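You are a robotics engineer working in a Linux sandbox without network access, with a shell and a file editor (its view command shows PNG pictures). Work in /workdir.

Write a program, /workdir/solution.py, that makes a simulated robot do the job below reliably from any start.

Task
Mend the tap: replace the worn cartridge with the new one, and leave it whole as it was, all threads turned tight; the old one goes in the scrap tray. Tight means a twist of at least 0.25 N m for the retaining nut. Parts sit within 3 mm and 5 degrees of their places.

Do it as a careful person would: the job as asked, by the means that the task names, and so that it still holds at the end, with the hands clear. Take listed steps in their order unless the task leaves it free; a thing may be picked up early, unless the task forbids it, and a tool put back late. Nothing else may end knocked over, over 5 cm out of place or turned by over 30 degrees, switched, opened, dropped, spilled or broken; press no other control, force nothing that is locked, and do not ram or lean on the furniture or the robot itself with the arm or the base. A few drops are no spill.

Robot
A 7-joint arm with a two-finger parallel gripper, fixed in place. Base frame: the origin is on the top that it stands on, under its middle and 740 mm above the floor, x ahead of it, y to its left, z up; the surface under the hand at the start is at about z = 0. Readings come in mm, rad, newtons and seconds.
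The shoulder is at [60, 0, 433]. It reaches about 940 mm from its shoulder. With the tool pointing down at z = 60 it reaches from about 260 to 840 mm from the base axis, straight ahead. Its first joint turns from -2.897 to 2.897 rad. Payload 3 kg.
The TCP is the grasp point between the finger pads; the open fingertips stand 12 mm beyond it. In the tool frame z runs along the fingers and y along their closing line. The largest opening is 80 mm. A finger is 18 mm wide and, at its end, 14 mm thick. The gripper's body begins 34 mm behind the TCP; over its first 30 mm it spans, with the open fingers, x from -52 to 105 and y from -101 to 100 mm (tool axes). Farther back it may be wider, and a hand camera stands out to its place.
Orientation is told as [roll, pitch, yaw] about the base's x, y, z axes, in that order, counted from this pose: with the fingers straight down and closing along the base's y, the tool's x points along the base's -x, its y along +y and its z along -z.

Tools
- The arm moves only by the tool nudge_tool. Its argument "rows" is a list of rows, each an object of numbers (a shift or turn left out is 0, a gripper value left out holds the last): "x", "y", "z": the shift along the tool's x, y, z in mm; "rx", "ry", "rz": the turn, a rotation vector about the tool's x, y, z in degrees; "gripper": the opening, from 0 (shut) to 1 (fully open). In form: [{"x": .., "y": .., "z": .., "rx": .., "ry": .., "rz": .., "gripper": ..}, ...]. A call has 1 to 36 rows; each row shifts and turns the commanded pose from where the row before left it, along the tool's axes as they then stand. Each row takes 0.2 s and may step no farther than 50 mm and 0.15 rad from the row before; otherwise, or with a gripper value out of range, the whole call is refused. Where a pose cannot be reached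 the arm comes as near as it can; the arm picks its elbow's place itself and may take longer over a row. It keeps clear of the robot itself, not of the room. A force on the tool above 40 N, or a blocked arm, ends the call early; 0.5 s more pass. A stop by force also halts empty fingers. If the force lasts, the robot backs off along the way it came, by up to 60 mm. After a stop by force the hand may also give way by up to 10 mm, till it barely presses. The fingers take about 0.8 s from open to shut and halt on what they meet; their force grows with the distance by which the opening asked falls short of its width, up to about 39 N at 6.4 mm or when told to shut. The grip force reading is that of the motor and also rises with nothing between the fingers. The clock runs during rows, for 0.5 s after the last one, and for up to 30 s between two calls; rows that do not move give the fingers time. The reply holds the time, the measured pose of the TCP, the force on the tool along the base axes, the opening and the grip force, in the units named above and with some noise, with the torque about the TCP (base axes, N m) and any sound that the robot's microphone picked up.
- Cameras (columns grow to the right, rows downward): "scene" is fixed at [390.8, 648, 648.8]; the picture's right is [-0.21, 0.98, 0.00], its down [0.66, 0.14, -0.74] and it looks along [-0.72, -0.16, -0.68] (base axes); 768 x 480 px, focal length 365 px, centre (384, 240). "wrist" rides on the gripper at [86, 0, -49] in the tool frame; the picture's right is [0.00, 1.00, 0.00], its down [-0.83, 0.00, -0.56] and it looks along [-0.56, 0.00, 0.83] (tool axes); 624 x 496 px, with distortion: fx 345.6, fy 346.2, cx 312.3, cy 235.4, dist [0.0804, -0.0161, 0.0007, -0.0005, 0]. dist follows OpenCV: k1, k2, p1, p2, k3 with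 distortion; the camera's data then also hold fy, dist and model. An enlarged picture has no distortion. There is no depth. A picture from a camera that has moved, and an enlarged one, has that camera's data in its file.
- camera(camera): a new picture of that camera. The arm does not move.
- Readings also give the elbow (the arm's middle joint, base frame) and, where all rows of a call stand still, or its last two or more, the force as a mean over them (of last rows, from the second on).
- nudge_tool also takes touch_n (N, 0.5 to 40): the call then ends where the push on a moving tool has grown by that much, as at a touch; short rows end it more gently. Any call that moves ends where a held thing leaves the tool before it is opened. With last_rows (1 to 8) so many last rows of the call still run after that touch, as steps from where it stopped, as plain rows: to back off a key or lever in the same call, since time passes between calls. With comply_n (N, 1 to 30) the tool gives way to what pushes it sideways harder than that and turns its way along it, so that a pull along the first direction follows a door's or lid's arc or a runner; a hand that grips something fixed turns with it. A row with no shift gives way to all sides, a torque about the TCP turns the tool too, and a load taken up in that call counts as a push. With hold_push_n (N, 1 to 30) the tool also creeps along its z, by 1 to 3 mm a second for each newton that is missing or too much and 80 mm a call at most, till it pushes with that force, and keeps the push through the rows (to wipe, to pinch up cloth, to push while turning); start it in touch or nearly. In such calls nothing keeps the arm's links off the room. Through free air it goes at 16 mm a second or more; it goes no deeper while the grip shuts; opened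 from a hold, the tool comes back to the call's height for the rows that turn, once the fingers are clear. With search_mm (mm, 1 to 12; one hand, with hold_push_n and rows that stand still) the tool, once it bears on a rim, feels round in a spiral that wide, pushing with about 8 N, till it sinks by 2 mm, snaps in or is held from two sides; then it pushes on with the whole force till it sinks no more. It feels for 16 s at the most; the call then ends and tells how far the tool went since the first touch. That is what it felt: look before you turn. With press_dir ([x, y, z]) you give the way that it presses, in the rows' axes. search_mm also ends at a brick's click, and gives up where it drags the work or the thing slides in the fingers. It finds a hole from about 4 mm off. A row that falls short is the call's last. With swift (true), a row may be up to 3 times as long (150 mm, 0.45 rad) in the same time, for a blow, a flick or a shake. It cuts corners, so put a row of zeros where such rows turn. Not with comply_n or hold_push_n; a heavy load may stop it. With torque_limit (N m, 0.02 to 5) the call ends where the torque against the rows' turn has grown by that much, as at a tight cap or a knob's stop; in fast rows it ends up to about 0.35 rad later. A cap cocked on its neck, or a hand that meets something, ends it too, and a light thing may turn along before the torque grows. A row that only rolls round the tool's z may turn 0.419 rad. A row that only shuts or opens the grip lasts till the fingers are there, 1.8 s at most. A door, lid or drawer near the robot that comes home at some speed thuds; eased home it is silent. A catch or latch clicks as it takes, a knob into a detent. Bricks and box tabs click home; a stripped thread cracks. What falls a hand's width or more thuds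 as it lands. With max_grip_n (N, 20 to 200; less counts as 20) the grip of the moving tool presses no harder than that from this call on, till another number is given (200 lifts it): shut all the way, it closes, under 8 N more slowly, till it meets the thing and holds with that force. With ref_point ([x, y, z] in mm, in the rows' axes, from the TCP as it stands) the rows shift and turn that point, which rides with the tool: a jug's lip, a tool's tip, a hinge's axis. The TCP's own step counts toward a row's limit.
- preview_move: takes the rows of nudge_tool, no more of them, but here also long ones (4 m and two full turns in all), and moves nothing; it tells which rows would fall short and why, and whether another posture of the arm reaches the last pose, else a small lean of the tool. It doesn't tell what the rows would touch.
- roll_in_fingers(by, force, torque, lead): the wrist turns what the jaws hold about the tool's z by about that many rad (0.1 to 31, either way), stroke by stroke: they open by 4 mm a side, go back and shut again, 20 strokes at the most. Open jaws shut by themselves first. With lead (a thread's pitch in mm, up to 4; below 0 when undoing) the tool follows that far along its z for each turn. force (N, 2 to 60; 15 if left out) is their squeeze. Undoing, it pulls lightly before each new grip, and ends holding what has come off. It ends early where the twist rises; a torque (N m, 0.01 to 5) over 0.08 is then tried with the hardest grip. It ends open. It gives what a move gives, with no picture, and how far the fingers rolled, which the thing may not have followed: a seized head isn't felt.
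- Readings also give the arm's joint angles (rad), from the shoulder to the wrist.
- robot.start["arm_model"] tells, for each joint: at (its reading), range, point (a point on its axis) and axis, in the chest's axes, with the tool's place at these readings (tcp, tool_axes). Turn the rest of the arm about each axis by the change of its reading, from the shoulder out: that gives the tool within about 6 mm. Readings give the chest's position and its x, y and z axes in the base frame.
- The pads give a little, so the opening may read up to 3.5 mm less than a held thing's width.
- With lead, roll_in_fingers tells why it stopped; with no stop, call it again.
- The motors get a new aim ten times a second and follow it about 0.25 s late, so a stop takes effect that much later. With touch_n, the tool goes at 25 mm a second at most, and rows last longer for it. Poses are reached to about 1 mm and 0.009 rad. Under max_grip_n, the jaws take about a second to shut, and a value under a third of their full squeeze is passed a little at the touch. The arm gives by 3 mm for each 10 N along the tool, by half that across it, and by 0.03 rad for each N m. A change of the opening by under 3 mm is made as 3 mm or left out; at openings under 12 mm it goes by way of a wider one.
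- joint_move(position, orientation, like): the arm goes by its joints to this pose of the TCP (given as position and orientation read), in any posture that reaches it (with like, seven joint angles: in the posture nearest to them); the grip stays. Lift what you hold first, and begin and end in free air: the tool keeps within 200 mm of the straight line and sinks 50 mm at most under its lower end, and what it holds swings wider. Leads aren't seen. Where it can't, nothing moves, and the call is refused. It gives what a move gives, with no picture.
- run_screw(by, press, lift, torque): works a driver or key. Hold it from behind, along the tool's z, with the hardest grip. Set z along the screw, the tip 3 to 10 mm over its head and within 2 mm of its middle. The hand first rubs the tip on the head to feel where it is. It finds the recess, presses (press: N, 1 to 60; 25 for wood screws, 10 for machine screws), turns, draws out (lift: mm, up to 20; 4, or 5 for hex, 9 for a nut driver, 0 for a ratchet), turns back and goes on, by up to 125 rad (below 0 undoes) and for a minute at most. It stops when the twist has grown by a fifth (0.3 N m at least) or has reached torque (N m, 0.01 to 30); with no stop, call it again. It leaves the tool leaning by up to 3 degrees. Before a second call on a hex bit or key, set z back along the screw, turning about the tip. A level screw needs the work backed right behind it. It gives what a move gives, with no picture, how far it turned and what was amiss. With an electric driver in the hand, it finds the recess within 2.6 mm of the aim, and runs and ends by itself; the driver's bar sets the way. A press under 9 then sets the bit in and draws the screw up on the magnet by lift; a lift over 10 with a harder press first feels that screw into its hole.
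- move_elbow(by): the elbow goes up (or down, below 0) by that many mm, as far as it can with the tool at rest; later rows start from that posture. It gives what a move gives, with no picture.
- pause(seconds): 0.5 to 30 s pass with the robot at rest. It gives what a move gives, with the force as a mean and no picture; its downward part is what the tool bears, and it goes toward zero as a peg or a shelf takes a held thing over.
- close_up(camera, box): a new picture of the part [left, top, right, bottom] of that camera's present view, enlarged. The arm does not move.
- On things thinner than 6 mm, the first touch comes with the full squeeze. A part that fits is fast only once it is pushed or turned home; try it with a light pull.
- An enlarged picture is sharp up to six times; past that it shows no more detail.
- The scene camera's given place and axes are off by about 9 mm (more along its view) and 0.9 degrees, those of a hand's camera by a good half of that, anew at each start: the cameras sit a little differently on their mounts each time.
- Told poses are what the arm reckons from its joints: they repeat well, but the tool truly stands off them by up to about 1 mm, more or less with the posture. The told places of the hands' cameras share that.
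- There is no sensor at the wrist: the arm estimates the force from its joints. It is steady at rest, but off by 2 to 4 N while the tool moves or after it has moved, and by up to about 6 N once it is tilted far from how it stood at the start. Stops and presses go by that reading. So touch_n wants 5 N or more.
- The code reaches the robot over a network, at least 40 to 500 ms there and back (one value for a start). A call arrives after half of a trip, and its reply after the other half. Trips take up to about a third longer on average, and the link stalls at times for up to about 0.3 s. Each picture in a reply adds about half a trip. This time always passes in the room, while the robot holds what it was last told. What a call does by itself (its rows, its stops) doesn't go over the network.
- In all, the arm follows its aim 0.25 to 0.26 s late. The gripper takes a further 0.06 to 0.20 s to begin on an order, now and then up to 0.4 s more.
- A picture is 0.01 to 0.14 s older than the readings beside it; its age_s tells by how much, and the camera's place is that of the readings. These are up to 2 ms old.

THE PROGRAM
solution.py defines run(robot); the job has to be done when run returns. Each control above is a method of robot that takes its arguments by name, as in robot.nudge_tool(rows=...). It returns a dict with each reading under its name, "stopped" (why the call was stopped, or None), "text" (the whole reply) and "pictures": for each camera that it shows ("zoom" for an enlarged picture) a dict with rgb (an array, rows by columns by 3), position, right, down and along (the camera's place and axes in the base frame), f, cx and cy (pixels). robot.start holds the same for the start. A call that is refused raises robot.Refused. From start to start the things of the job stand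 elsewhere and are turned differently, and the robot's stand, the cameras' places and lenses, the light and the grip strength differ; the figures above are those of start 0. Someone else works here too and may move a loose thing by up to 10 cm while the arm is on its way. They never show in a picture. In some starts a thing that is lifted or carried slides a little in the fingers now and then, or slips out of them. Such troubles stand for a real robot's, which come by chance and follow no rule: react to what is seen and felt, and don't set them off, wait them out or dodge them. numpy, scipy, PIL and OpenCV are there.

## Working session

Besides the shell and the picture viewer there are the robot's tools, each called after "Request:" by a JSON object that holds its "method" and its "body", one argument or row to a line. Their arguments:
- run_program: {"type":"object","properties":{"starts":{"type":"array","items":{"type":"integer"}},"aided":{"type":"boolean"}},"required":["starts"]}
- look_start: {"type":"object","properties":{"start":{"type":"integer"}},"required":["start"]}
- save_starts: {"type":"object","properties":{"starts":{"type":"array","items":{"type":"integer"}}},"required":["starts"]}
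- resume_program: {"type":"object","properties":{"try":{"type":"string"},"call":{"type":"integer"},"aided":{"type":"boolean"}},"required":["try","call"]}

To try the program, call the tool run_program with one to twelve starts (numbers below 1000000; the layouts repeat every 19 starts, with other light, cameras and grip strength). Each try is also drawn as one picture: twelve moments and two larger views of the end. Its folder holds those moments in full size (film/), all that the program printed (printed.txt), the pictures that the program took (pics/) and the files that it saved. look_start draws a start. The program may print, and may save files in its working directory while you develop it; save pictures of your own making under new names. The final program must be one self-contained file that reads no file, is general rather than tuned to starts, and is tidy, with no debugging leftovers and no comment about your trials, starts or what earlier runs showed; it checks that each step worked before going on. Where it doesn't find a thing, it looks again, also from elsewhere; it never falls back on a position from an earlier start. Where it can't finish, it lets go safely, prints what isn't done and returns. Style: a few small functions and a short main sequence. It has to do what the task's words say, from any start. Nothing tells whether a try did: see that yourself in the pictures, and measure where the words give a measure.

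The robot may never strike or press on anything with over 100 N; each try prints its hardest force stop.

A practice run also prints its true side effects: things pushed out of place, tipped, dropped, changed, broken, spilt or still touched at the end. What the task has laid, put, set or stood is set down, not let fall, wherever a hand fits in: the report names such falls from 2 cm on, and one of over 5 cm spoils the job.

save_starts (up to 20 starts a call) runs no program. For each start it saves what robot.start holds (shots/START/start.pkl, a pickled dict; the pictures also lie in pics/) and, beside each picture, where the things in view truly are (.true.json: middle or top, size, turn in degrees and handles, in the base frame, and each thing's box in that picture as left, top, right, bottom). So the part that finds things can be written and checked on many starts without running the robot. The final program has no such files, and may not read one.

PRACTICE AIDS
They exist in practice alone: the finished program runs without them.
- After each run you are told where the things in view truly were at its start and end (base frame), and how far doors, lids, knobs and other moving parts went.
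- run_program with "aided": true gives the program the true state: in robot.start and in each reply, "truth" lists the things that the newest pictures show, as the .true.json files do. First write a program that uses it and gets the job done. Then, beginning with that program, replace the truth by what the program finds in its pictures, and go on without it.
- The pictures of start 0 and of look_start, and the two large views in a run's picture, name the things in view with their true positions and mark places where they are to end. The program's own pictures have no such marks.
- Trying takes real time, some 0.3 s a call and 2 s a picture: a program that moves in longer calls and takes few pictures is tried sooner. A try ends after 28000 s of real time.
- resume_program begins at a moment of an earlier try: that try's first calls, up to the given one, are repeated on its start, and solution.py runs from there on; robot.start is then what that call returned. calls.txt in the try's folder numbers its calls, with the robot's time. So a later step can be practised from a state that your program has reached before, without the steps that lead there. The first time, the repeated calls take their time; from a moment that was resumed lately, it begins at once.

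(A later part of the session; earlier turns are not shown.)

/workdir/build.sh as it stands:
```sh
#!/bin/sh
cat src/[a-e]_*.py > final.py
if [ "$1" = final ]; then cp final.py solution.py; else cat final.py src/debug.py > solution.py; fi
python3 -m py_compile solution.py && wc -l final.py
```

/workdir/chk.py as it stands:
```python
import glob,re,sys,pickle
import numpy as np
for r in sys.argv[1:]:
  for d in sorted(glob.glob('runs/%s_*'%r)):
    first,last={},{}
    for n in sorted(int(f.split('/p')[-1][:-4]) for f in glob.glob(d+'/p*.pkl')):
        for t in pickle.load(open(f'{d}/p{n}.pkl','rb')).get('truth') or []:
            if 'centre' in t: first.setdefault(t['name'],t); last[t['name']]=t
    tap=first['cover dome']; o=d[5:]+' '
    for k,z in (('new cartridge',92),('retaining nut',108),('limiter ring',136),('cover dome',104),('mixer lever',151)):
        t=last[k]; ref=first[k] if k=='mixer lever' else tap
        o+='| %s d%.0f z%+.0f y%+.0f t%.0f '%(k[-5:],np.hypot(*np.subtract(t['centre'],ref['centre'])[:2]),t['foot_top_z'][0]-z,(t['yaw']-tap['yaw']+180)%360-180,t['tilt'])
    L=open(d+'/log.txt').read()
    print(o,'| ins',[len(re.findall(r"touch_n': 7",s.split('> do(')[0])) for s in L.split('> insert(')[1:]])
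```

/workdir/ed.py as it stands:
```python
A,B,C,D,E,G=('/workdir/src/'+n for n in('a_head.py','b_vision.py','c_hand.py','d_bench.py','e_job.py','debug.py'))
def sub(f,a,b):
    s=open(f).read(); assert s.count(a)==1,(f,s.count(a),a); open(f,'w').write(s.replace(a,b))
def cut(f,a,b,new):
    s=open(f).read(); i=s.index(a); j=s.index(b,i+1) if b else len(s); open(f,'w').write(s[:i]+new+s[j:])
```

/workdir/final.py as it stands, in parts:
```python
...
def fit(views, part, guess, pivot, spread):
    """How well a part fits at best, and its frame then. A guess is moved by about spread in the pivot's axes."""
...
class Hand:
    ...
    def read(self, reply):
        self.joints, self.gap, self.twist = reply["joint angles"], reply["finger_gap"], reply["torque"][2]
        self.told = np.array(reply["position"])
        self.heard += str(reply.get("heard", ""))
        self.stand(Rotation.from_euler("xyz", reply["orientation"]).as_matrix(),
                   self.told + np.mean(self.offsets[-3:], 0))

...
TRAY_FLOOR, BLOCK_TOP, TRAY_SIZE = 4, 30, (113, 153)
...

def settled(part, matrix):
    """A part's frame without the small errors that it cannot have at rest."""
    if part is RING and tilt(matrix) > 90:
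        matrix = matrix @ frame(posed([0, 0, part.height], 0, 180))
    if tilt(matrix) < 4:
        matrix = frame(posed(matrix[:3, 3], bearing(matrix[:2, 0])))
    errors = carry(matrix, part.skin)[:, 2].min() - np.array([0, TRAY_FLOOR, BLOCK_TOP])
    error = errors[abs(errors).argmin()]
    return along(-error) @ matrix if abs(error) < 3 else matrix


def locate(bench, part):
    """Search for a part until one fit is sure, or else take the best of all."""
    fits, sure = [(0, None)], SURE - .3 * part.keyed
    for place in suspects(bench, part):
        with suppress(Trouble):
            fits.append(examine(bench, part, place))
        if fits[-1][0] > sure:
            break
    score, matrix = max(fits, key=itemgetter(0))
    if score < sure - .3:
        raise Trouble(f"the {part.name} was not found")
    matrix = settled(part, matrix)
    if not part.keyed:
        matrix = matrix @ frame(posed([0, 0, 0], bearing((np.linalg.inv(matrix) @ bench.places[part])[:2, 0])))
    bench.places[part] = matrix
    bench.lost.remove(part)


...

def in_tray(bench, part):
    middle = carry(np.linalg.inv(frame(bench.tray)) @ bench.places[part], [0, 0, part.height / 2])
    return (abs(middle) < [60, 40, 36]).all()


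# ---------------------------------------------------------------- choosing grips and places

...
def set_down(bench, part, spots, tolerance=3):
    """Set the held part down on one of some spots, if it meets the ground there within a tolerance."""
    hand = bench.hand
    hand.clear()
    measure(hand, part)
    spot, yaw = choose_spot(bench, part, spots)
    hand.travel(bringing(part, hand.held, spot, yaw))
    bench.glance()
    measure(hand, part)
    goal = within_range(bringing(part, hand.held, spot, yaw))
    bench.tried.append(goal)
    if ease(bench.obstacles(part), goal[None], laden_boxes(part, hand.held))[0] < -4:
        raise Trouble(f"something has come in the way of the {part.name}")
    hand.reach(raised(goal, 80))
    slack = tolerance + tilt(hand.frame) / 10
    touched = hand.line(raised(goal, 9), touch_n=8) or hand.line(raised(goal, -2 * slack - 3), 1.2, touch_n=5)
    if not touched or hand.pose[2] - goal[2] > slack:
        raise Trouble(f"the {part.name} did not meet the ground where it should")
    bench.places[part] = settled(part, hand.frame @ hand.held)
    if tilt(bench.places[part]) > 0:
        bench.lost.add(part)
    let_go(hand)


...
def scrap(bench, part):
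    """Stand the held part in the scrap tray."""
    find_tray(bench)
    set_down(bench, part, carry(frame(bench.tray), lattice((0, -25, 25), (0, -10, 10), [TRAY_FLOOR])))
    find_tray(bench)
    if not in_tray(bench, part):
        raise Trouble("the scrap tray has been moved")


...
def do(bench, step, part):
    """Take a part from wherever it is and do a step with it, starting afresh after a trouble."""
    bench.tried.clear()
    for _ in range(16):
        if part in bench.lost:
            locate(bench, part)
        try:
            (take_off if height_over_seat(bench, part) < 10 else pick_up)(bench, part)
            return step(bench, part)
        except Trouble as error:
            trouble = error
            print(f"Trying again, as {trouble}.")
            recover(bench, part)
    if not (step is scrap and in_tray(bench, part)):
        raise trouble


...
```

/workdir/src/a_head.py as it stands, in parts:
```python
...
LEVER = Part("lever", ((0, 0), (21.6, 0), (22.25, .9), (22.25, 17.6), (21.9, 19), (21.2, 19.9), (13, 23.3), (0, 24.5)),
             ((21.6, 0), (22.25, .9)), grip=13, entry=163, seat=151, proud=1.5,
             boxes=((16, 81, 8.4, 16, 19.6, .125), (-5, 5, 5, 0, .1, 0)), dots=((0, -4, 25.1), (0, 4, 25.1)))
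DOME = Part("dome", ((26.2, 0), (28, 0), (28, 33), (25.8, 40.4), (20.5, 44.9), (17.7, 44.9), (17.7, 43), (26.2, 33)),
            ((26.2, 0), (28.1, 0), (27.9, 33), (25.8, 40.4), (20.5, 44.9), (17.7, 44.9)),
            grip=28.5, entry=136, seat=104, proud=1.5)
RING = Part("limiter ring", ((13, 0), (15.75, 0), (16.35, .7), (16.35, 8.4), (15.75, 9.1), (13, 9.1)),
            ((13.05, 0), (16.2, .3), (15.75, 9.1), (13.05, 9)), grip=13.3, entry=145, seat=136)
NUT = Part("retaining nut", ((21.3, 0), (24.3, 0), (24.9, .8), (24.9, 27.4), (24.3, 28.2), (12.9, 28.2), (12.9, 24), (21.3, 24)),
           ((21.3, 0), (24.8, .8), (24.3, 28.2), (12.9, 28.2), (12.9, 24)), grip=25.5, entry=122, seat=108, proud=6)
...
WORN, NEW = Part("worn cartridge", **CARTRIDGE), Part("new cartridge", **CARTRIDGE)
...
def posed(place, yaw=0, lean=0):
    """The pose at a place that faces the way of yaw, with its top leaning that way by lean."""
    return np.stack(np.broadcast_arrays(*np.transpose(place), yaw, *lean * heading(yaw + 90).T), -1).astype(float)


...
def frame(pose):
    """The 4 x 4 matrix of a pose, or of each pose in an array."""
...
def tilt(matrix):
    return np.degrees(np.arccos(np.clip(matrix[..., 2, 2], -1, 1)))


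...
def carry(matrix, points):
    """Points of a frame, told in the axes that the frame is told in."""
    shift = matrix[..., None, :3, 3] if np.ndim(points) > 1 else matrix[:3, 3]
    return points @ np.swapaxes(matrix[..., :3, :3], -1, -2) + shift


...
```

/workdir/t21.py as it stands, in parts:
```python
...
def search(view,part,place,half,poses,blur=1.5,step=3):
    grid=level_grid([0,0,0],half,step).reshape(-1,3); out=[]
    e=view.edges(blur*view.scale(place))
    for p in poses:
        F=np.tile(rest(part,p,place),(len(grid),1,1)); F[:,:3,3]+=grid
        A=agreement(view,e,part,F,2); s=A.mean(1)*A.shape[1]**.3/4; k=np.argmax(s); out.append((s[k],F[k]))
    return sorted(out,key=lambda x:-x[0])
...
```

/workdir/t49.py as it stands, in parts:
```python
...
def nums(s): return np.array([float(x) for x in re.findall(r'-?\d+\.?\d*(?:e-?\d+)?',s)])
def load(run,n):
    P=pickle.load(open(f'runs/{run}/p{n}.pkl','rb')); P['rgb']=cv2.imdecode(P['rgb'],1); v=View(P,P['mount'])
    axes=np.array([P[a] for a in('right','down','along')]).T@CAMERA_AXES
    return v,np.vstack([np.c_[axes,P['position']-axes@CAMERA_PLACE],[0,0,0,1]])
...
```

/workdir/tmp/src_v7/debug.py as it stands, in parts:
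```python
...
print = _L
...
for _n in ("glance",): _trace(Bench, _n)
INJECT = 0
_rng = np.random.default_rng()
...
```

View /workdir/tmp/a.png

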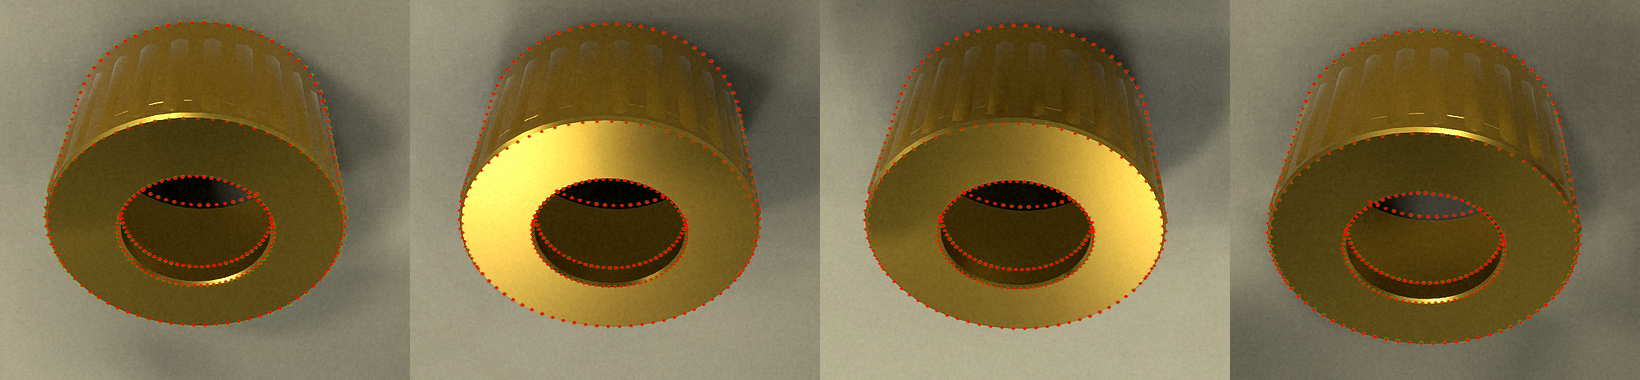

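```bash
cd /workdir && export OMP_NUM_THREADS=1 && cat > t60.py <<'E'
from t50 import *
np.set_printoptions(precision=1,suppress=True,linewidth=200)
P={'lever':LEVER,'dome':DOME,'ring':RING,'nut':NUT,'worn cartridge':WORN,'new cartridge':NEW,'limiter ring':RING,'retaining nut':NUT}
R=[]
for f in sorted(glob.glob('runs/04[34567]*/log.txt')+glob.glob('runs/03[69]*/log.txt')):
    L=open(f).read().splitlines(); loc=False
    for i,l in enumerate(L):
        m=re.search(r'< settled\((.*?), M\[(.*?)\]\) = M\[(.*?)\]',l)
        if m:
            part=P[m[1]]; a,b=frame(nums(m[2])),frame(nums(m[3]))
            R.append(('examine' in L[i-1],carry(a,part.skin)[:,2].min(),carry(b,part.skin)[:,2].min(),tilt(a),m[1],f.split('/')[1],l.split()[0]))
for ex in (True,False):
    z=np.array([r[1] for r in R if r[0]==ex]); print(ex,len(z),np.histogram(z,[-9,-4,-3,-2,-1,0,1,2,3,4,5,7,10,26,34,200]))
for r in R:
    if abs(r[2])>.1 and not(r[4]=='worn cartridge' and abs(r[2]-4)<.1): print(r[0],'%.1f %.1f t%.0f'%r[1:4],*r[4:])
print('worn',np.array([r[1] for r in R if r[4]=='worn cartridge']))
E
python3 t60.py
```

```text
True 194 (array([ 2,  1, 11, 13, 68, 56, 12,  4,  4,  4,  3,  1,  7,  6,  2]), array([ -9,  -4,  -3,  -2,  -1,   0,   1,   2,   3,   4,   5,   7,  10,  26,  34, 200]))
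False 358 (array([  1,   1,   2,  12, 122, 150,   4,   0,  13,  50,   3,   0,   0,   0,   0]), array([ -9,  -4,  -3,  -2,  -1,   0,   1,   2,   3,   4,   5,   7,  10,  26,  34, 200]))
True 30.1 30.0 t0 worn cartridge 036_start13 1042.0
True 29.7 30.0 t0 worn cartridge 036_start13 1097.3
True 30.1 30.0 t0 worn cartridge 036_start13 1151.1
True 30.0 30.0 t0 worn cartridge 036_start13 1205.5
True 29.9 30.0 t0 worn cartridge 036_start13 1257.6
True 30.0 30.0 t0 worn cartridge 036_start13 1309.8
True 2.6 4.0 t69 retaining nut 036_start13 2185.9
True 6.5 4.0 t116 retaining nut 036_start13 2625.8
True 11.6 11.6 t95 retaining nut 036_start13 3007.4
True 10.6 10.6 t94 retaining nut 036_start13 3392.1
True 10.9 10.9 t94 retaining nut 036_start13 3790.6
True 10.0 10.0 t94 retaining nut 036_start13 4184.9
True 11.6 11.6 t94 retaining nut 036_start13 4540.6
True 10.1 10.1 t94 retaining nut 036_start13 4921.9
True 11.5 11.5 t94 retaining nut 036_start13 5774.3
True 2.1 4.0 t111 retaining nut 036_start13 6139.4
True 3.0 4.0 t69 retaining nut 036_start13 6521.6
True 11.4 11.4 t94 retaining nut 036_start13 7322.0
True -4.1 -4.1 t72 limiter ring 036_start6 1539.8
True -3.3 -3.3 t94 limiter ring 036_start6 1887.6
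True -2.9 -3.3 t109 limiter ring 036_start6 2264.8
True 6.4 4.0 t88 limiter ring 036_start6 2572.7
True 5.5 4.0 t109 limiter ring 036_start6 2906.3
True 3.0 4.0 t108 limiter ring 036_start6 2959.8
True 2.9 4.0 t108 limiter ring 036_start6 3014.6
True 3.7 4.0 t109 limiter ring 036_start6 3345.1
True 4.9 4.0 t109 limiter ring 036_start6 3676.2
True 4.5 4.0 t109 limiter ring 036_start6 3973.5
True 4.0 4.0 t109 limiter ring 036_start6 4372.7
True -7.2 -7.2 t176 lever 036_start7 82.9
True 4.9 4.0 t92 dome 036_start9 2602.8
True 106.0 106.0 t71 worn cartridge 043_start119 267.0
True 107.1 107.1 t75 worn cartridge 044_start205 281.9
True 4.1 4.0 t152 lever 046_start237 200.2
False -4.9 -4.9 t91 lever 046_start237 1028.1
worn [ 30.1  29.7  30.1  30.   29.9  30.    4.4   3.7   3.8   4.5   3.9   4.    4.    4.6   5.6   4.5 106.   -1.4   4.8   4.2   4.2   4.7   4.3   4.5   4.2   4.5   4.4 107.1   3.1   4.4   4.2   4.6   4.5
   3.9   4.1   4.4   4.1   4.1   4.7   4.1   4.2   5.2   4.2   4.    4.5   3.4   4.9   4.6   4.7   4.2   4.2   5.4   3.9   4.6   4.6   4.8   4.6   4.6   4.5   4.1   4.2   3.8   4.1   4.8   3.6   4.9
   3.9   4.7   4.1   3.8   4.6   4.4   3.7   3.9   4.2   4.1]
```

```bash
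cd /workdir && export OMP_NUM_THREADS=1 && cat > t61.py <<'E'
from t50 import *
np.set_printoptions(precision=1,suppress=True,linewidth=200)
P={'lever':LEVER,'dome':DOME,'ring':RING,'nut':NUT,'worn cartridge':WORN,'new cartridge':NEW,'limiter ring':RING,'retaining nut':NUT}
C=[]
for f in sorted(glob.glob('runs/04[34567]*/log.txt')+glob.glob('runs/03[69]*/log.txt')):
    L=open(f).read().splitlines(); pk=False
    for i,l in enumerate(L):
        if '> pick_up' in l: pk=True
        m=re.search(r'< fit\(\(pic(\d+)\), (.*?), M\[(.*?)\]\) = \((-?[\d.]+), M\[(.*?)\]',l)
        if m and pk: pk=False; C.append((f.split('/')[1],int(m[1]),m[2],nums(m[3]),float(m[4])))
def job(c):
    run,n,name,p,s0=c; v,_=load(run,n); M=frame(p); part=P[name]
    s,F=fit([v],part,M,frame(posed(M[:3,3])),[3,3,3,4*part.keyed,0,0])
    return '%s %d %s t%.0f z%.0f fixed %.2f free %.2f d%s'%(run[1:],n,name[-5:],tilt(M),carry(M,part.skin)[:,2].min(),s0,s,F[:3,3]-M[:3,3])
if __name__=='__main__':
    s=np.array([c[4] for c in C]); print(len(C),np.histogram(s,[-9,.5,1,1.4,1.7,2,2.3,2.6,3,9])[0])
    from multiprocessing import Pool
    with Pool(2) as Q: print('\n'.join(Q.map(job,[c for c in C if .75<c[4]<2.2],1)))
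E
python3 t61.py
```

```text
417 [ 25   2   1   7   3   3   4  13 359]
36_start13 208 dome t90 z0 fixed 1.85 free 3.35 d[ 1.   0.4 -1.4]
36_start13 448 ridge t0 z30 fixed 1.54 free 1.58 d[ 0.2  0.2 -0.2]
36_start13 465 ridge t0 z30 fixed 1.67 free 1.65 d[ 0.5  0.5 -0.4]
36_start13 482 ridge t0 z30 fixed 1.66 free 1.65 d[ 0.4  0.3 -0.4]
36_start13 499 ridge t0 z30 fixed 1.63 free 1.65 d[ 0.2  0.1 -0.2]
36_start13 516 ridge t0 z30 fixed 1.60 free 1.58 d[ 0.4  0.1 -0. ]
36_start13 533 ridge t0 z30 fixed 1.76 free 1.72 d[ 0.5 -0.  -0.2]
36_start7 69 lever t176 z-7 fixed 1.61 free 1.63 d[-1.1  1.  -1.1]
39_start114 340 dome t0 z0 fixed 1.13 free 3.80 d[ 5.2  5.4 -0.6]
46_start237 163 lever t176 z-0 fixed 2.18 free 2.31 d[-0.  -1.6 -0.7]
46_start237 555 lever t172 z0 fixed 1.95 free 1.99 d[-1.1 -2.1 -0.7]
47_start239 354  ring t0 z0 fixed 0.90 free 0.88 d[-0.2 -0.2  0.4]
47_start239 372  ring t0 z0 fixed 1.49 free 1.50 d[-1.1  0.3  0.8]
```

```bash
cd /workdir && python3 - <<'E'
from ed import *
sub(E,'''def settled(part, matrix):''','''def in_tray(bench, part, matrix):
    middle = carry(np.linalg.inv(frame(bench.tray)) @ matrix, [0, 0, part.height / 2])
    return (abs(middle) < [60, 40, 36]).all()


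def settled(bench, part, matrix):''')
sub(E,'''np.array([0, TRAY_FLOOR, BLOCK_TOP])''','''np.array([TRAY_FLOOR * in_tray(bench, part, matrix), BLOCK_TOP])''')
sub(E,'''if abs(error) < 3 else matrix''','''if abs(error) < 4 else matrix''')
sub(E,'''    matrix = settled(part, matrix)''','''    matrix = settled(bench, part, matrix)''')
sub(E,'''settled(part, hand.frame @ hand.held)''','''settled(bench, part, hand.frame @ hand.held)''')
sub(E,'''def in_tray(bench, part):
    middle = carry(np.linalg.inv(frame(bench.tray)) @ bench.places[part], [0, 0, part.height / 2])
    return (abs(middle) < [60, 40, 36]).all()


''','')
sub(E,'''    if not in_tray(bench, part):''','''    if not in_tray(bench, part, bench.places[part]):''')
sub(E,'''step is scrap and in_tray(bench, part))''','''step is scrap and in_tray(bench, part, bench.places[part]))''')
E
./build.sh; grep -n "settled\|in_tray" final.py
python3 - <<'E'
import re
for r in (303,311,305,307):
    L=open(f'/workdir/runs/048_start{r}/calls.txt').read().splitlines(); t=[float(l.split()[1]) for l in L]
    d=sorted(((round(b-a),L[i+1]) for i,(a,b) in enumerate(zip(t,t[1:]))),reverse=True)[:8]; print(r,d)
E
```

```text
1367 final.py
879:def in_tray(bench, part, matrix):
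884:def settled(bench, part, matrix):
890:    errors = carry(matrix, part.skin)[:, 2].min() - np.array([TRAY_FLOOR * in_tray(bench, part, matrix), BLOCK_TOP])
906:    matrix = settled(bench, part, matrix)
1191:    bench.places[part] = settled(bench, part, hand.frame @ hand.held)
1304:    if not in_tray(bench, part, bench.places[part]):
1353:    if not (step is scrap and in_tray(bench, part, bench.places[part])):
303 [(18, '200 409.2 s preview_move'), (16, '243 504.9 s nudge_tool'), (10, '260 544.3 s preview_move'), (9, '319 682.2 s nudge_tool'), (8, '33 64.7 s nudge_tool'), (8, '24 41.6 s nudge_tool'), (7, '401 837.8 s nudge_tool'), (7, '379 791.9 s nudge_tool')]
311 [(17, '201 401.4 s preview_move'), (13, '391 793.6 s move_elbow'), (11, '411 842.8 s preview_move'), (9, '292 591.6 s nudge_tool'), (8, '407 829.0 s nudge_tool'), (8, '387 777.9 s nudge_tool'), (8, '25 44.7 s nudge_tool'), (8, '194 377.0 s nudge_tool')]
305 [(18, '195 339.9 s preview_move'), (11, '244 431.5 s move_elbow'), (10, '264 473.1 s preview_move'), (8, '323 584.6 s nudge_tool'), (8, '261 462.4 s nudge_tool'), (8, '241 420.1 s nudge_tool'), (8, '24 36.1 s nudge_tool'), (8, '191 319.9 s nudge_tool')]
307 [(20, '199 329.6 s preview_move'), (14, '250 418.0 s nudge_tool'), (10, '269 455.1 s preview_move'), (9, '327 563.5 s nudge_tool'), (8, '43 61.9 s nudge_tool'), (8, '34 42.3 s nudge_tool'), (8, '262 440.4 s nudge_tool'), (7, '54 79.0 s nudge_tool')]
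```

Request:
{"method": "run_program", "body": {
  "starts": [302,246,247,248,249,250,251,252,253,254,255,256],
  "aided": true
}}

```text
start 302: the program ran to its end; ended at 628 s after 394 calls; force stops 2, the hardest at 40 N; side effects: none; picture: runs/049_start302/film.png
truly, at the start (base frame, mm): new cartridge middle [270.0, 493.0, 37.0], turned -136.0 degrees; cover dome middle [214.0, 360.0, 126.0], turned 90.0 degrees; mixer lever middle [244.0, 360.0, 167.0], turned 90.0 degrees; scrap tray top [116.0, 509.0, 4.0], turned 76.0 degrees
truly, at the end (base frame, mm): cover dome middle [214.0, 360.0, 126.0], turned 90.0 degrees; mixer lever middle [244.0, 360.0, 167.0], turned 90.0 degrees; worn cartridge middle [118.0, 512.0, 41.0], turned 130.0 degrees; scrap tray top [116.0, 509.0, 4.0], turned 77.0 degrees; scrap tray middle [116.0, 509.0, 14.0], turned 77.0 degrees; tap leaflet middle [-128.0, 434.0, 133.0], turned 90.0 degrees
returned

start 246: the program ran to its end; ended at 691 s after 411 calls; force stops 0; side effects: none; picture: runs/049_start246/film.png
truly, at the start (base frame, mm): new cartridge middle [237.0, 260.0, 37.0], turned -41.0 degrees; cover dome middle [372.0, 533.0, 126.0], turned -135.0 degrees; mixer lever middle [351.0, 554.0, 167.0], turned -135.0 degrees; scrap tray top [373.0, 360.0, 4.0], turned -79.0 degrees
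truly, at the end (base frame, mm): cover dome middle [372.0, 533.0, 126.0], turned -135.0 degrees; mixer lever middle [351.0, 555.0, 167.0], turned -135.0 degrees; worn cartridge middle [374.0, 363.0, 41.0], turned 119.0 degrees; scrap tray top [373.0, 360.0, 4.0], turned -79.0 degrees; scrap tray middle [373.0, 360.0, 14.0], turned -79.0 degrees
332 Trying again, as a part slipped out of the fingers.
returned

start 247: the program ran to its end; ended at 746 s after 391 calls; force stops 2, the hardest at 40 N; side effects: none; picture: runs/049_start247/film.png
truly, at the start (base frame, mm): new cartridge middle [-4.0, 545.0, 37.0], turned 126.0 degrees; cover dome middle [114.0, 360.0, 126.0], turned 90.0 degrees; mixer lever middle [144.0, 360.0, 167.0], turned 90.0 degrees; scrap tray top [80.0, 736.0, 4.0], turned -31.0 degrees; tap leaflet middle [-213.0, 575.0, 133.0], turned 105.0 degrees
truly, at the end (base frame, mm): cover dome middle [114.0, 360.0, 126.0], turned 90.0 degrees; mixer lever middle [144.0, 360.0, 167.0], turned 91.0 degrees; worn cartridge middle [74.0, 727.0, 41.0], turned 23.0 degrees; scrap tray top [80.0, 736.0, 4.0], turned -31.0 degrees
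returned

start 248: the program ran to its end; ended at 634 s after 413 calls; force stops 0; side effects: none; picture: runs/049_start248/film.png
truly, at the start (base frame, mm): new cartridge middle [629.0, 501.0, 37.0], turned -31.0 degrees; cover dome middle [406.0, 174.0, 126.0], turned 45.0 degrees; mixer lever middle [427.0, 153.0, 167.0], turned 45.0 degrees; scrap tray top [585.0, 315.0, 4.0], turned -97.0 degrees; tap leaflet middle [199.0, 409.0, 133.0], turned 28.0 degrees
truly, at the end (base frame, mm): cover dome middle [406.0, 174.0, 126.0], turned 45.0 degrees; mixer lever middle [427.0, 153.0, 167.0], turned 45.0 degrees; worn cartridge middle [585.0, 313.0, 41.0], turned -27.0 degrees; scrap tray top [585.0, 315.0, 4.0], turned -97.0 degrees; scrap tray middle [585.0, 315.0, 14.0], turned -97.0 degrees; tap leaflet middle [199.0, 409.0, 133.0], turned 28.0 degrees
returned

start 249: the program ran to its end; ended at 620 s after 389 calls; force stops 0; side effects: none; picture: runs/049_start249/film.png
truly, at the start (base frame, mm): new cartridge middle [668.0, -182.0, 37.0], turned -41.0 degrees; cover dome middle [360.0, -264.0, 126.0], turned 0.0 degrees; mixer lever middle [360.0, -294.0, 167.0], turned 0.0 degrees; scrap tray top [529.0, -261.0, 4.0], turned -114.0 degrees
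truly, at the end (base frame, mm): cover dome middle [360.0, -264.0, 126.0], turned -1.0 degrees; mixer lever middle [360.0, -294.0, 167.0], turned 1.0 degrees; worn cartridge middle [529.0, -262.0, 41.0], turned -34.0 degrees; scrap tray top [529.0, -261.0, 4.0], turned -114.0 degrees; scrap tray middle [529.0, -261.0, 14.0], turned -114.0 degrees; tap leaflet middle [471.0, 104.0, 133.0], turned 2.0 degrees
returned

start 250: the program ran to its end; ended at 694 s after 380 calls; force stops 0; side effects: none; picture: runs/049_start250/film.png
truly, at the start (base frame, mm): new cartridge middle [280.0, 224.0, 37.0], turned -50.0 degrees; cover dome middle [443.0, 462.0, 126.0], turned -135.0 degrees; mixer lever middle [421.0, 484.0, 167.0], turned -135.0 degrees; scrap tray top [436.0, 302.0, 4.0], turned -154.0 degrees; scrap tray middle [436.0, 302.0, 14.0], turned -154.0 degrees; tap leaflet middle [512.0, 46.0, 133.0], turned -143.0 degrees
truly, at the end (base frame, mm): cover dome middle [443.0, 462.0, 126.0], turned -135.0 degrees; mixer lever middle [421.0, 484.0, 167.0], turned -134.0 degrees; worn cartridge middle [435.0, 305.0, 41.0], turned -131.0 degrees; scrap tray top [436.0, 302.0, 4.0], turned -154.0 degrees; scrap tray middle [436.0, 302.0, 14.0], turned -154.0 degrees
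returned

start 251: the program ran to its end; ended at 612 s after 400 calls; force stops 0; side effects: none; picture: runs/049_start251/film.png
truly, at the start (base frame, mm): new cartridge middle [685.0, -54.0, 37.0], turned 170.0 degrees; cover dome middle [410.0, -164.0, 126.0], turned 0.0 degrees; mixer lever middle [410.0, -194.0, 167.0], turned 0.0 degrees; scrap tray top [535.0, -66.0, 4.0], turned 123.0 degrees; scrap tray middle [535.0, -66.0, 14.0], turned 123.0 degrees; tap leaflet middle [520.0, 184.0, 133.0], turned 4.0 degrees
truly, at the end (base frame, mm): cover dome middle [410.0, -164.0, 126.0], turned 0.0 degrees; mixer lever middle [411.0, -194.0, 167.0], turned 2.0 degrees; worn cartridge middle [535.0, -67.0, 41.0], turned -5.0 degrees; scrap tray top [535.0, -66.0, 4.0], turned 123.0 degrees; scrap tray middle [535.0, -66.0, 14.0], turned 123.0 degrees; tap leaflet middle [520.0, 184.0, 133.0], turned 4.0 degrees
returned

start 252: the program ran to its end; ended at 601 s after 383 calls; force stops 0; side effects: none; picture: runs/049_start252/film.png
truly, at the start (base frame, mm): new cartridge middle [663.0, -261.0, 37.0], turned -60.0 degrees; cover dome middle [410.0, -214.0, 126.0], turned 0.0 degrees; mixer lever middle [410.0, -244.0, 167.0], turned 0.0 degrees; scrap tray top [604.0, -131.0, 4.0], turned -18.0 degrees
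truly, at the end (base frame, mm): cover dome middle [410.0, -214.0, 126.0], turned 2.0 degrees; mixer lever middle [410.0, -244.0, 167.0], turned 1.0 degrees; worn cartridge middle [605.0, -131.0, 41.0], turned 48.0 degrees; scrap tray top [604.0, -131.0, 4.0], turned -18.0 degrees; scrap tray middle [604.0, -131.0, 14.0], turned -18.0 degrees; tap leaflet middle [540.0, 125.0, 133.0], turned -4.0 degrees
returned

start 253: the program ran to its end; ended at 703 s after 410 calls; force stops 0; side effects: none; picture: runs/049_start253/film.png
truly, at the start (base frame, mm): new cartridge middle [347.0, 372.0, 37.0], turned 140.0 degrees; cover dome middle [335.0, 174.0, 126.0], turned 45.0 degrees; mixer lever middle [356.0, 153.0, 167.0], turned 45.0 degrees; scrap tray top [469.0, 302.0, 4.0], turned -158.0 degrees; scrap tray middle [469.0, 302.0, 14.0], turned -158.0 degrees
truly, at the end (base frame, mm): cover dome middle [335.0, 174.0, 126.0], turned 45.0 degrees; mixer lever middle [357.0, 153.0, 167.0], turned 47.0 degrees; worn cartridge middle [471.0, 302.0, 41.0], turned 73.0 degrees; scrap tray top [469.0, 302.0, 4.0], turned -158.0 degrees; scrap tray middle [469.0, 302.0, 14.0], turned -158.0 degrees; tap leaflet middle [167.0, 477.0, 133.0], turned 52.0 degrees
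returned

start 254: the program ran to its end; ended at 640 s after 403 calls; force stops 1, the hardest at 40 N; side effects: none; picture: runs/049_start254/film.png
truly, at the start (base frame, mm): new cartridge middle [288.0, 201.0, 37.0], turned -16.0 degrees; cover dome middle [370.0, 139.0, 126.0], turned 45.0 degrees; mixer lever middle [392.0, 117.0, 167.0], turned 45.0 degrees; scrap tray top [450.0, 287.0, 4.0], turned -35.0 degrees; scrap tray middle [450.0, 287.0, 14.0], turned -35.0 degrees
truly, at the end (base frame, mm): cover dome middle [370.0, 139.0, 126.0], turned 45.0 degrees; mixer lever middle [392.0, 118.0, 167.0], turned 47.0 degrees; worn cartridge middle [450.0, 285.0, 41.0], turned 22.0 degrees; scrap tray top [450.0, 287.0, 4.0], turned -35.0 degrees; scrap tray middle [450.0, 287.0, 14.0], turned -35.0 degrees; tap leaflet middle [339.0, 488.0, 133.0], turned 46.0 degrees
returned

start 255: the program ran to its end; ended at 648 s after 384 calls; force stops 0; side effects: none; picture: runs/049_start255/film.png
truly, at the start (base frame, mm): new cartridge middle [534.0, -346.0, 37.0], turned -114.0 degrees; cover dome middle [410.0, -264.0, 126.0], turned 0.0 degrees; mixer lever middle [410.0, -294.0, 167.0], turned 0.0 degrees; scrap tray top [534.0, -151.0, 4.0], turned 121.0 degrees; scrap tray middle [534.0, -151.0, 14.0], turned 121.0 degrees; tap leaflet middle [481.0, 86.0, 133.0], turned -2.0 degrees
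truly, at the end (base frame, mm): cover dome middle [410.0, -264.0, 126.0], turned 0.0 degrees; mixer lever middle [410.0, -294.0, 167.0], turned 1.0 degrees; worn cartridge middle [534.0, -152.0, 41.0], turned 7.0 degrees; scrap tray top [534.0, -151.0, 4.0], turned 121.0 degrees; scrap tray middle [534.0, -151.0, 14.0], turned 121.0 degrees; tap leaflet middle [481.0, 86.0, 133.0], turned -2.0 degrees
returned

start 256: the program ran to its end; ended at 750 s after 436 calls; force stops 1, the hardest at 40 N; side effects: none; picture: runs/049_start256/film.png
truly, at the start (base frame, mm): new cartridge middle [689.0, 513.0, 37.0], turned 20.0 degrees; cover dome middle [370.0, 209.0, 126.0], turned 45.0 degrees; mixer lever middle [392.0, 188.0, 167.0], turned 45.0 degrees; scrap tray top [440.0, 451.0, 4.0], turned -107.0 degrees
truly, at the end (base frame, mm): cover dome middle [370.0, 209.0, 126.0], turned 45.0 degrees; mixer lever middle [392.0, 188.0, 167.0], turned 45.0 degrees; worn cartridge middle [439.0, 450.0, 41.0], turned -34.0 degrees; scrap tray top [440.0, 451.0, 4.0], turned -107.0 degrees; scrap tray middle [440.0, 451.0, 14.0], turned -107.0 degrees; tap leaflet middle [131.0, 475.0, 133.0], turned 45.0 degrees
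366 Trying again, as the new cartridge does not lie right in the fingers.
returned
```

```bash
cd /workdir && python3 chk.py 049 | cut -c1-190; cp -r src tmp/src_v8; sed -i 's/^INJECT = 0$/INJECT = .22/' src/debug.py && ./build.sh
```

```text
049_start246 | ridge d1 z+0 y+0 t0 | g nut d0 z+0 y-167 t0 |  ring d0 z+0 y+0 t0 |  dome d0 z+0 y+0 t0 | lever d1 z+0 y+0 t0  | ins [0, 1, 1, 1, 1, 1]
049_start247 | ridge d2 z+0 y+0 t0 | g nut d0 z+0 y-180 t0 |  ring d0 z+0 y+0 t0 |  dome d0 z+0 y+0 t0 | lever d0 z+0 y+1 t0  | ins [1, 1, 1, 1, 1]
049_start248 | ridge d1 z+0 y-2 t0 | g nut d0 z+0 y+163 t0 |  ring d1 z+0 y+0 t0 |  dome d0 z+0 y+0 t0 | lever d0 z+0 y+0 t0  | ins [1, 2, 1, 1, 1]
049_start249 | ridge d2 z+0 y-1 t0 | g nut d0 z+0 y+171 t0 |  ring d1 z+0 y+13 t0 |  dome d0 z+0 y-1 t0 | lever d0 z+0 y+1 t0  | ins [1, 1, 1, 1, 1]
049_start250 | ridge d1 z+0 y-1 t0 | g nut d0 z+0 y+161 t0 |  ring d1 z+0 y+4 t0 |  dome d0 z+0 y+0 t0 | lever d0 z+0 y+1 t0  | ins [1, 1, 1, 1, 1]
049_start251 | ridge d2 z+0 y-1 t0 | g nut d0 z+0 y-18 t0 |  ring d1 z+0 y+0 t0 |  dome d0 z+0 y+0 t0 | lever d1 z+0 y+2 t0  | ins [1, 1, 1, 1, 3]
049_start252 | ridge d2 z+0 y-1 t0 | g nut d0 z+0 y-177 t0 |  ring d0 z+0 y-1 t0 |  dome d0 z+0 y+2 t0 | lever d0 z+0 y+1 t0  | ins [1, 1, 1, 1, 1]
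049_start253 | ridge d1 z+0 y+1 t0 | g nut d0 z+0 y-166 t0 |  ring d1 z+0 y+0 t0 |  dome d0 z+0 y+0 t0 | lever d1 z+0 y+2 t0  | ins [1, 1, 1, 1, 3]
049_start254 | ridge d1 z+0 y-1 t0 | g nut d0 z+0 y+170 t0 |  ring d1 z+0 y+17 t0 |  dome d0 z+0 y+0 t0 | lever d1 z+0 y+2 t0  | ins [1, 1, 1, 1, 3]
049_start255 | ridge d1 z+0 y+1 t0 | g nut d0 z+0 y+168 t0 |  ring d1 z+0 y-1 t0 |  dome d0 z+0 y+0 t0 | lever d0 z+0 y+1 t0  | ins [1, 1, 1, 1, 1]
049_start256 | ridge d2 z+0 y+0 t0 | g nut d0 z+0 y+174 t0 |  ring d1 z+0 y+0 t0 |  dome d0 z+0 y+0 t0 | lever d0 z+0 y+0 t0  | ins [0, 1, 1, 1, 1, 1]
049_start302 | ridge d1 z+0 y+0 t0 | g nut d0 z+0 y+172 t0 |  ring d1 z+0 y+0 t0 |  dome d0 z+0 y+0 t0 | lever d0 z+0 y+0 t0  | ins [1, 1, 1, 1, 1]
1367 final.py
```

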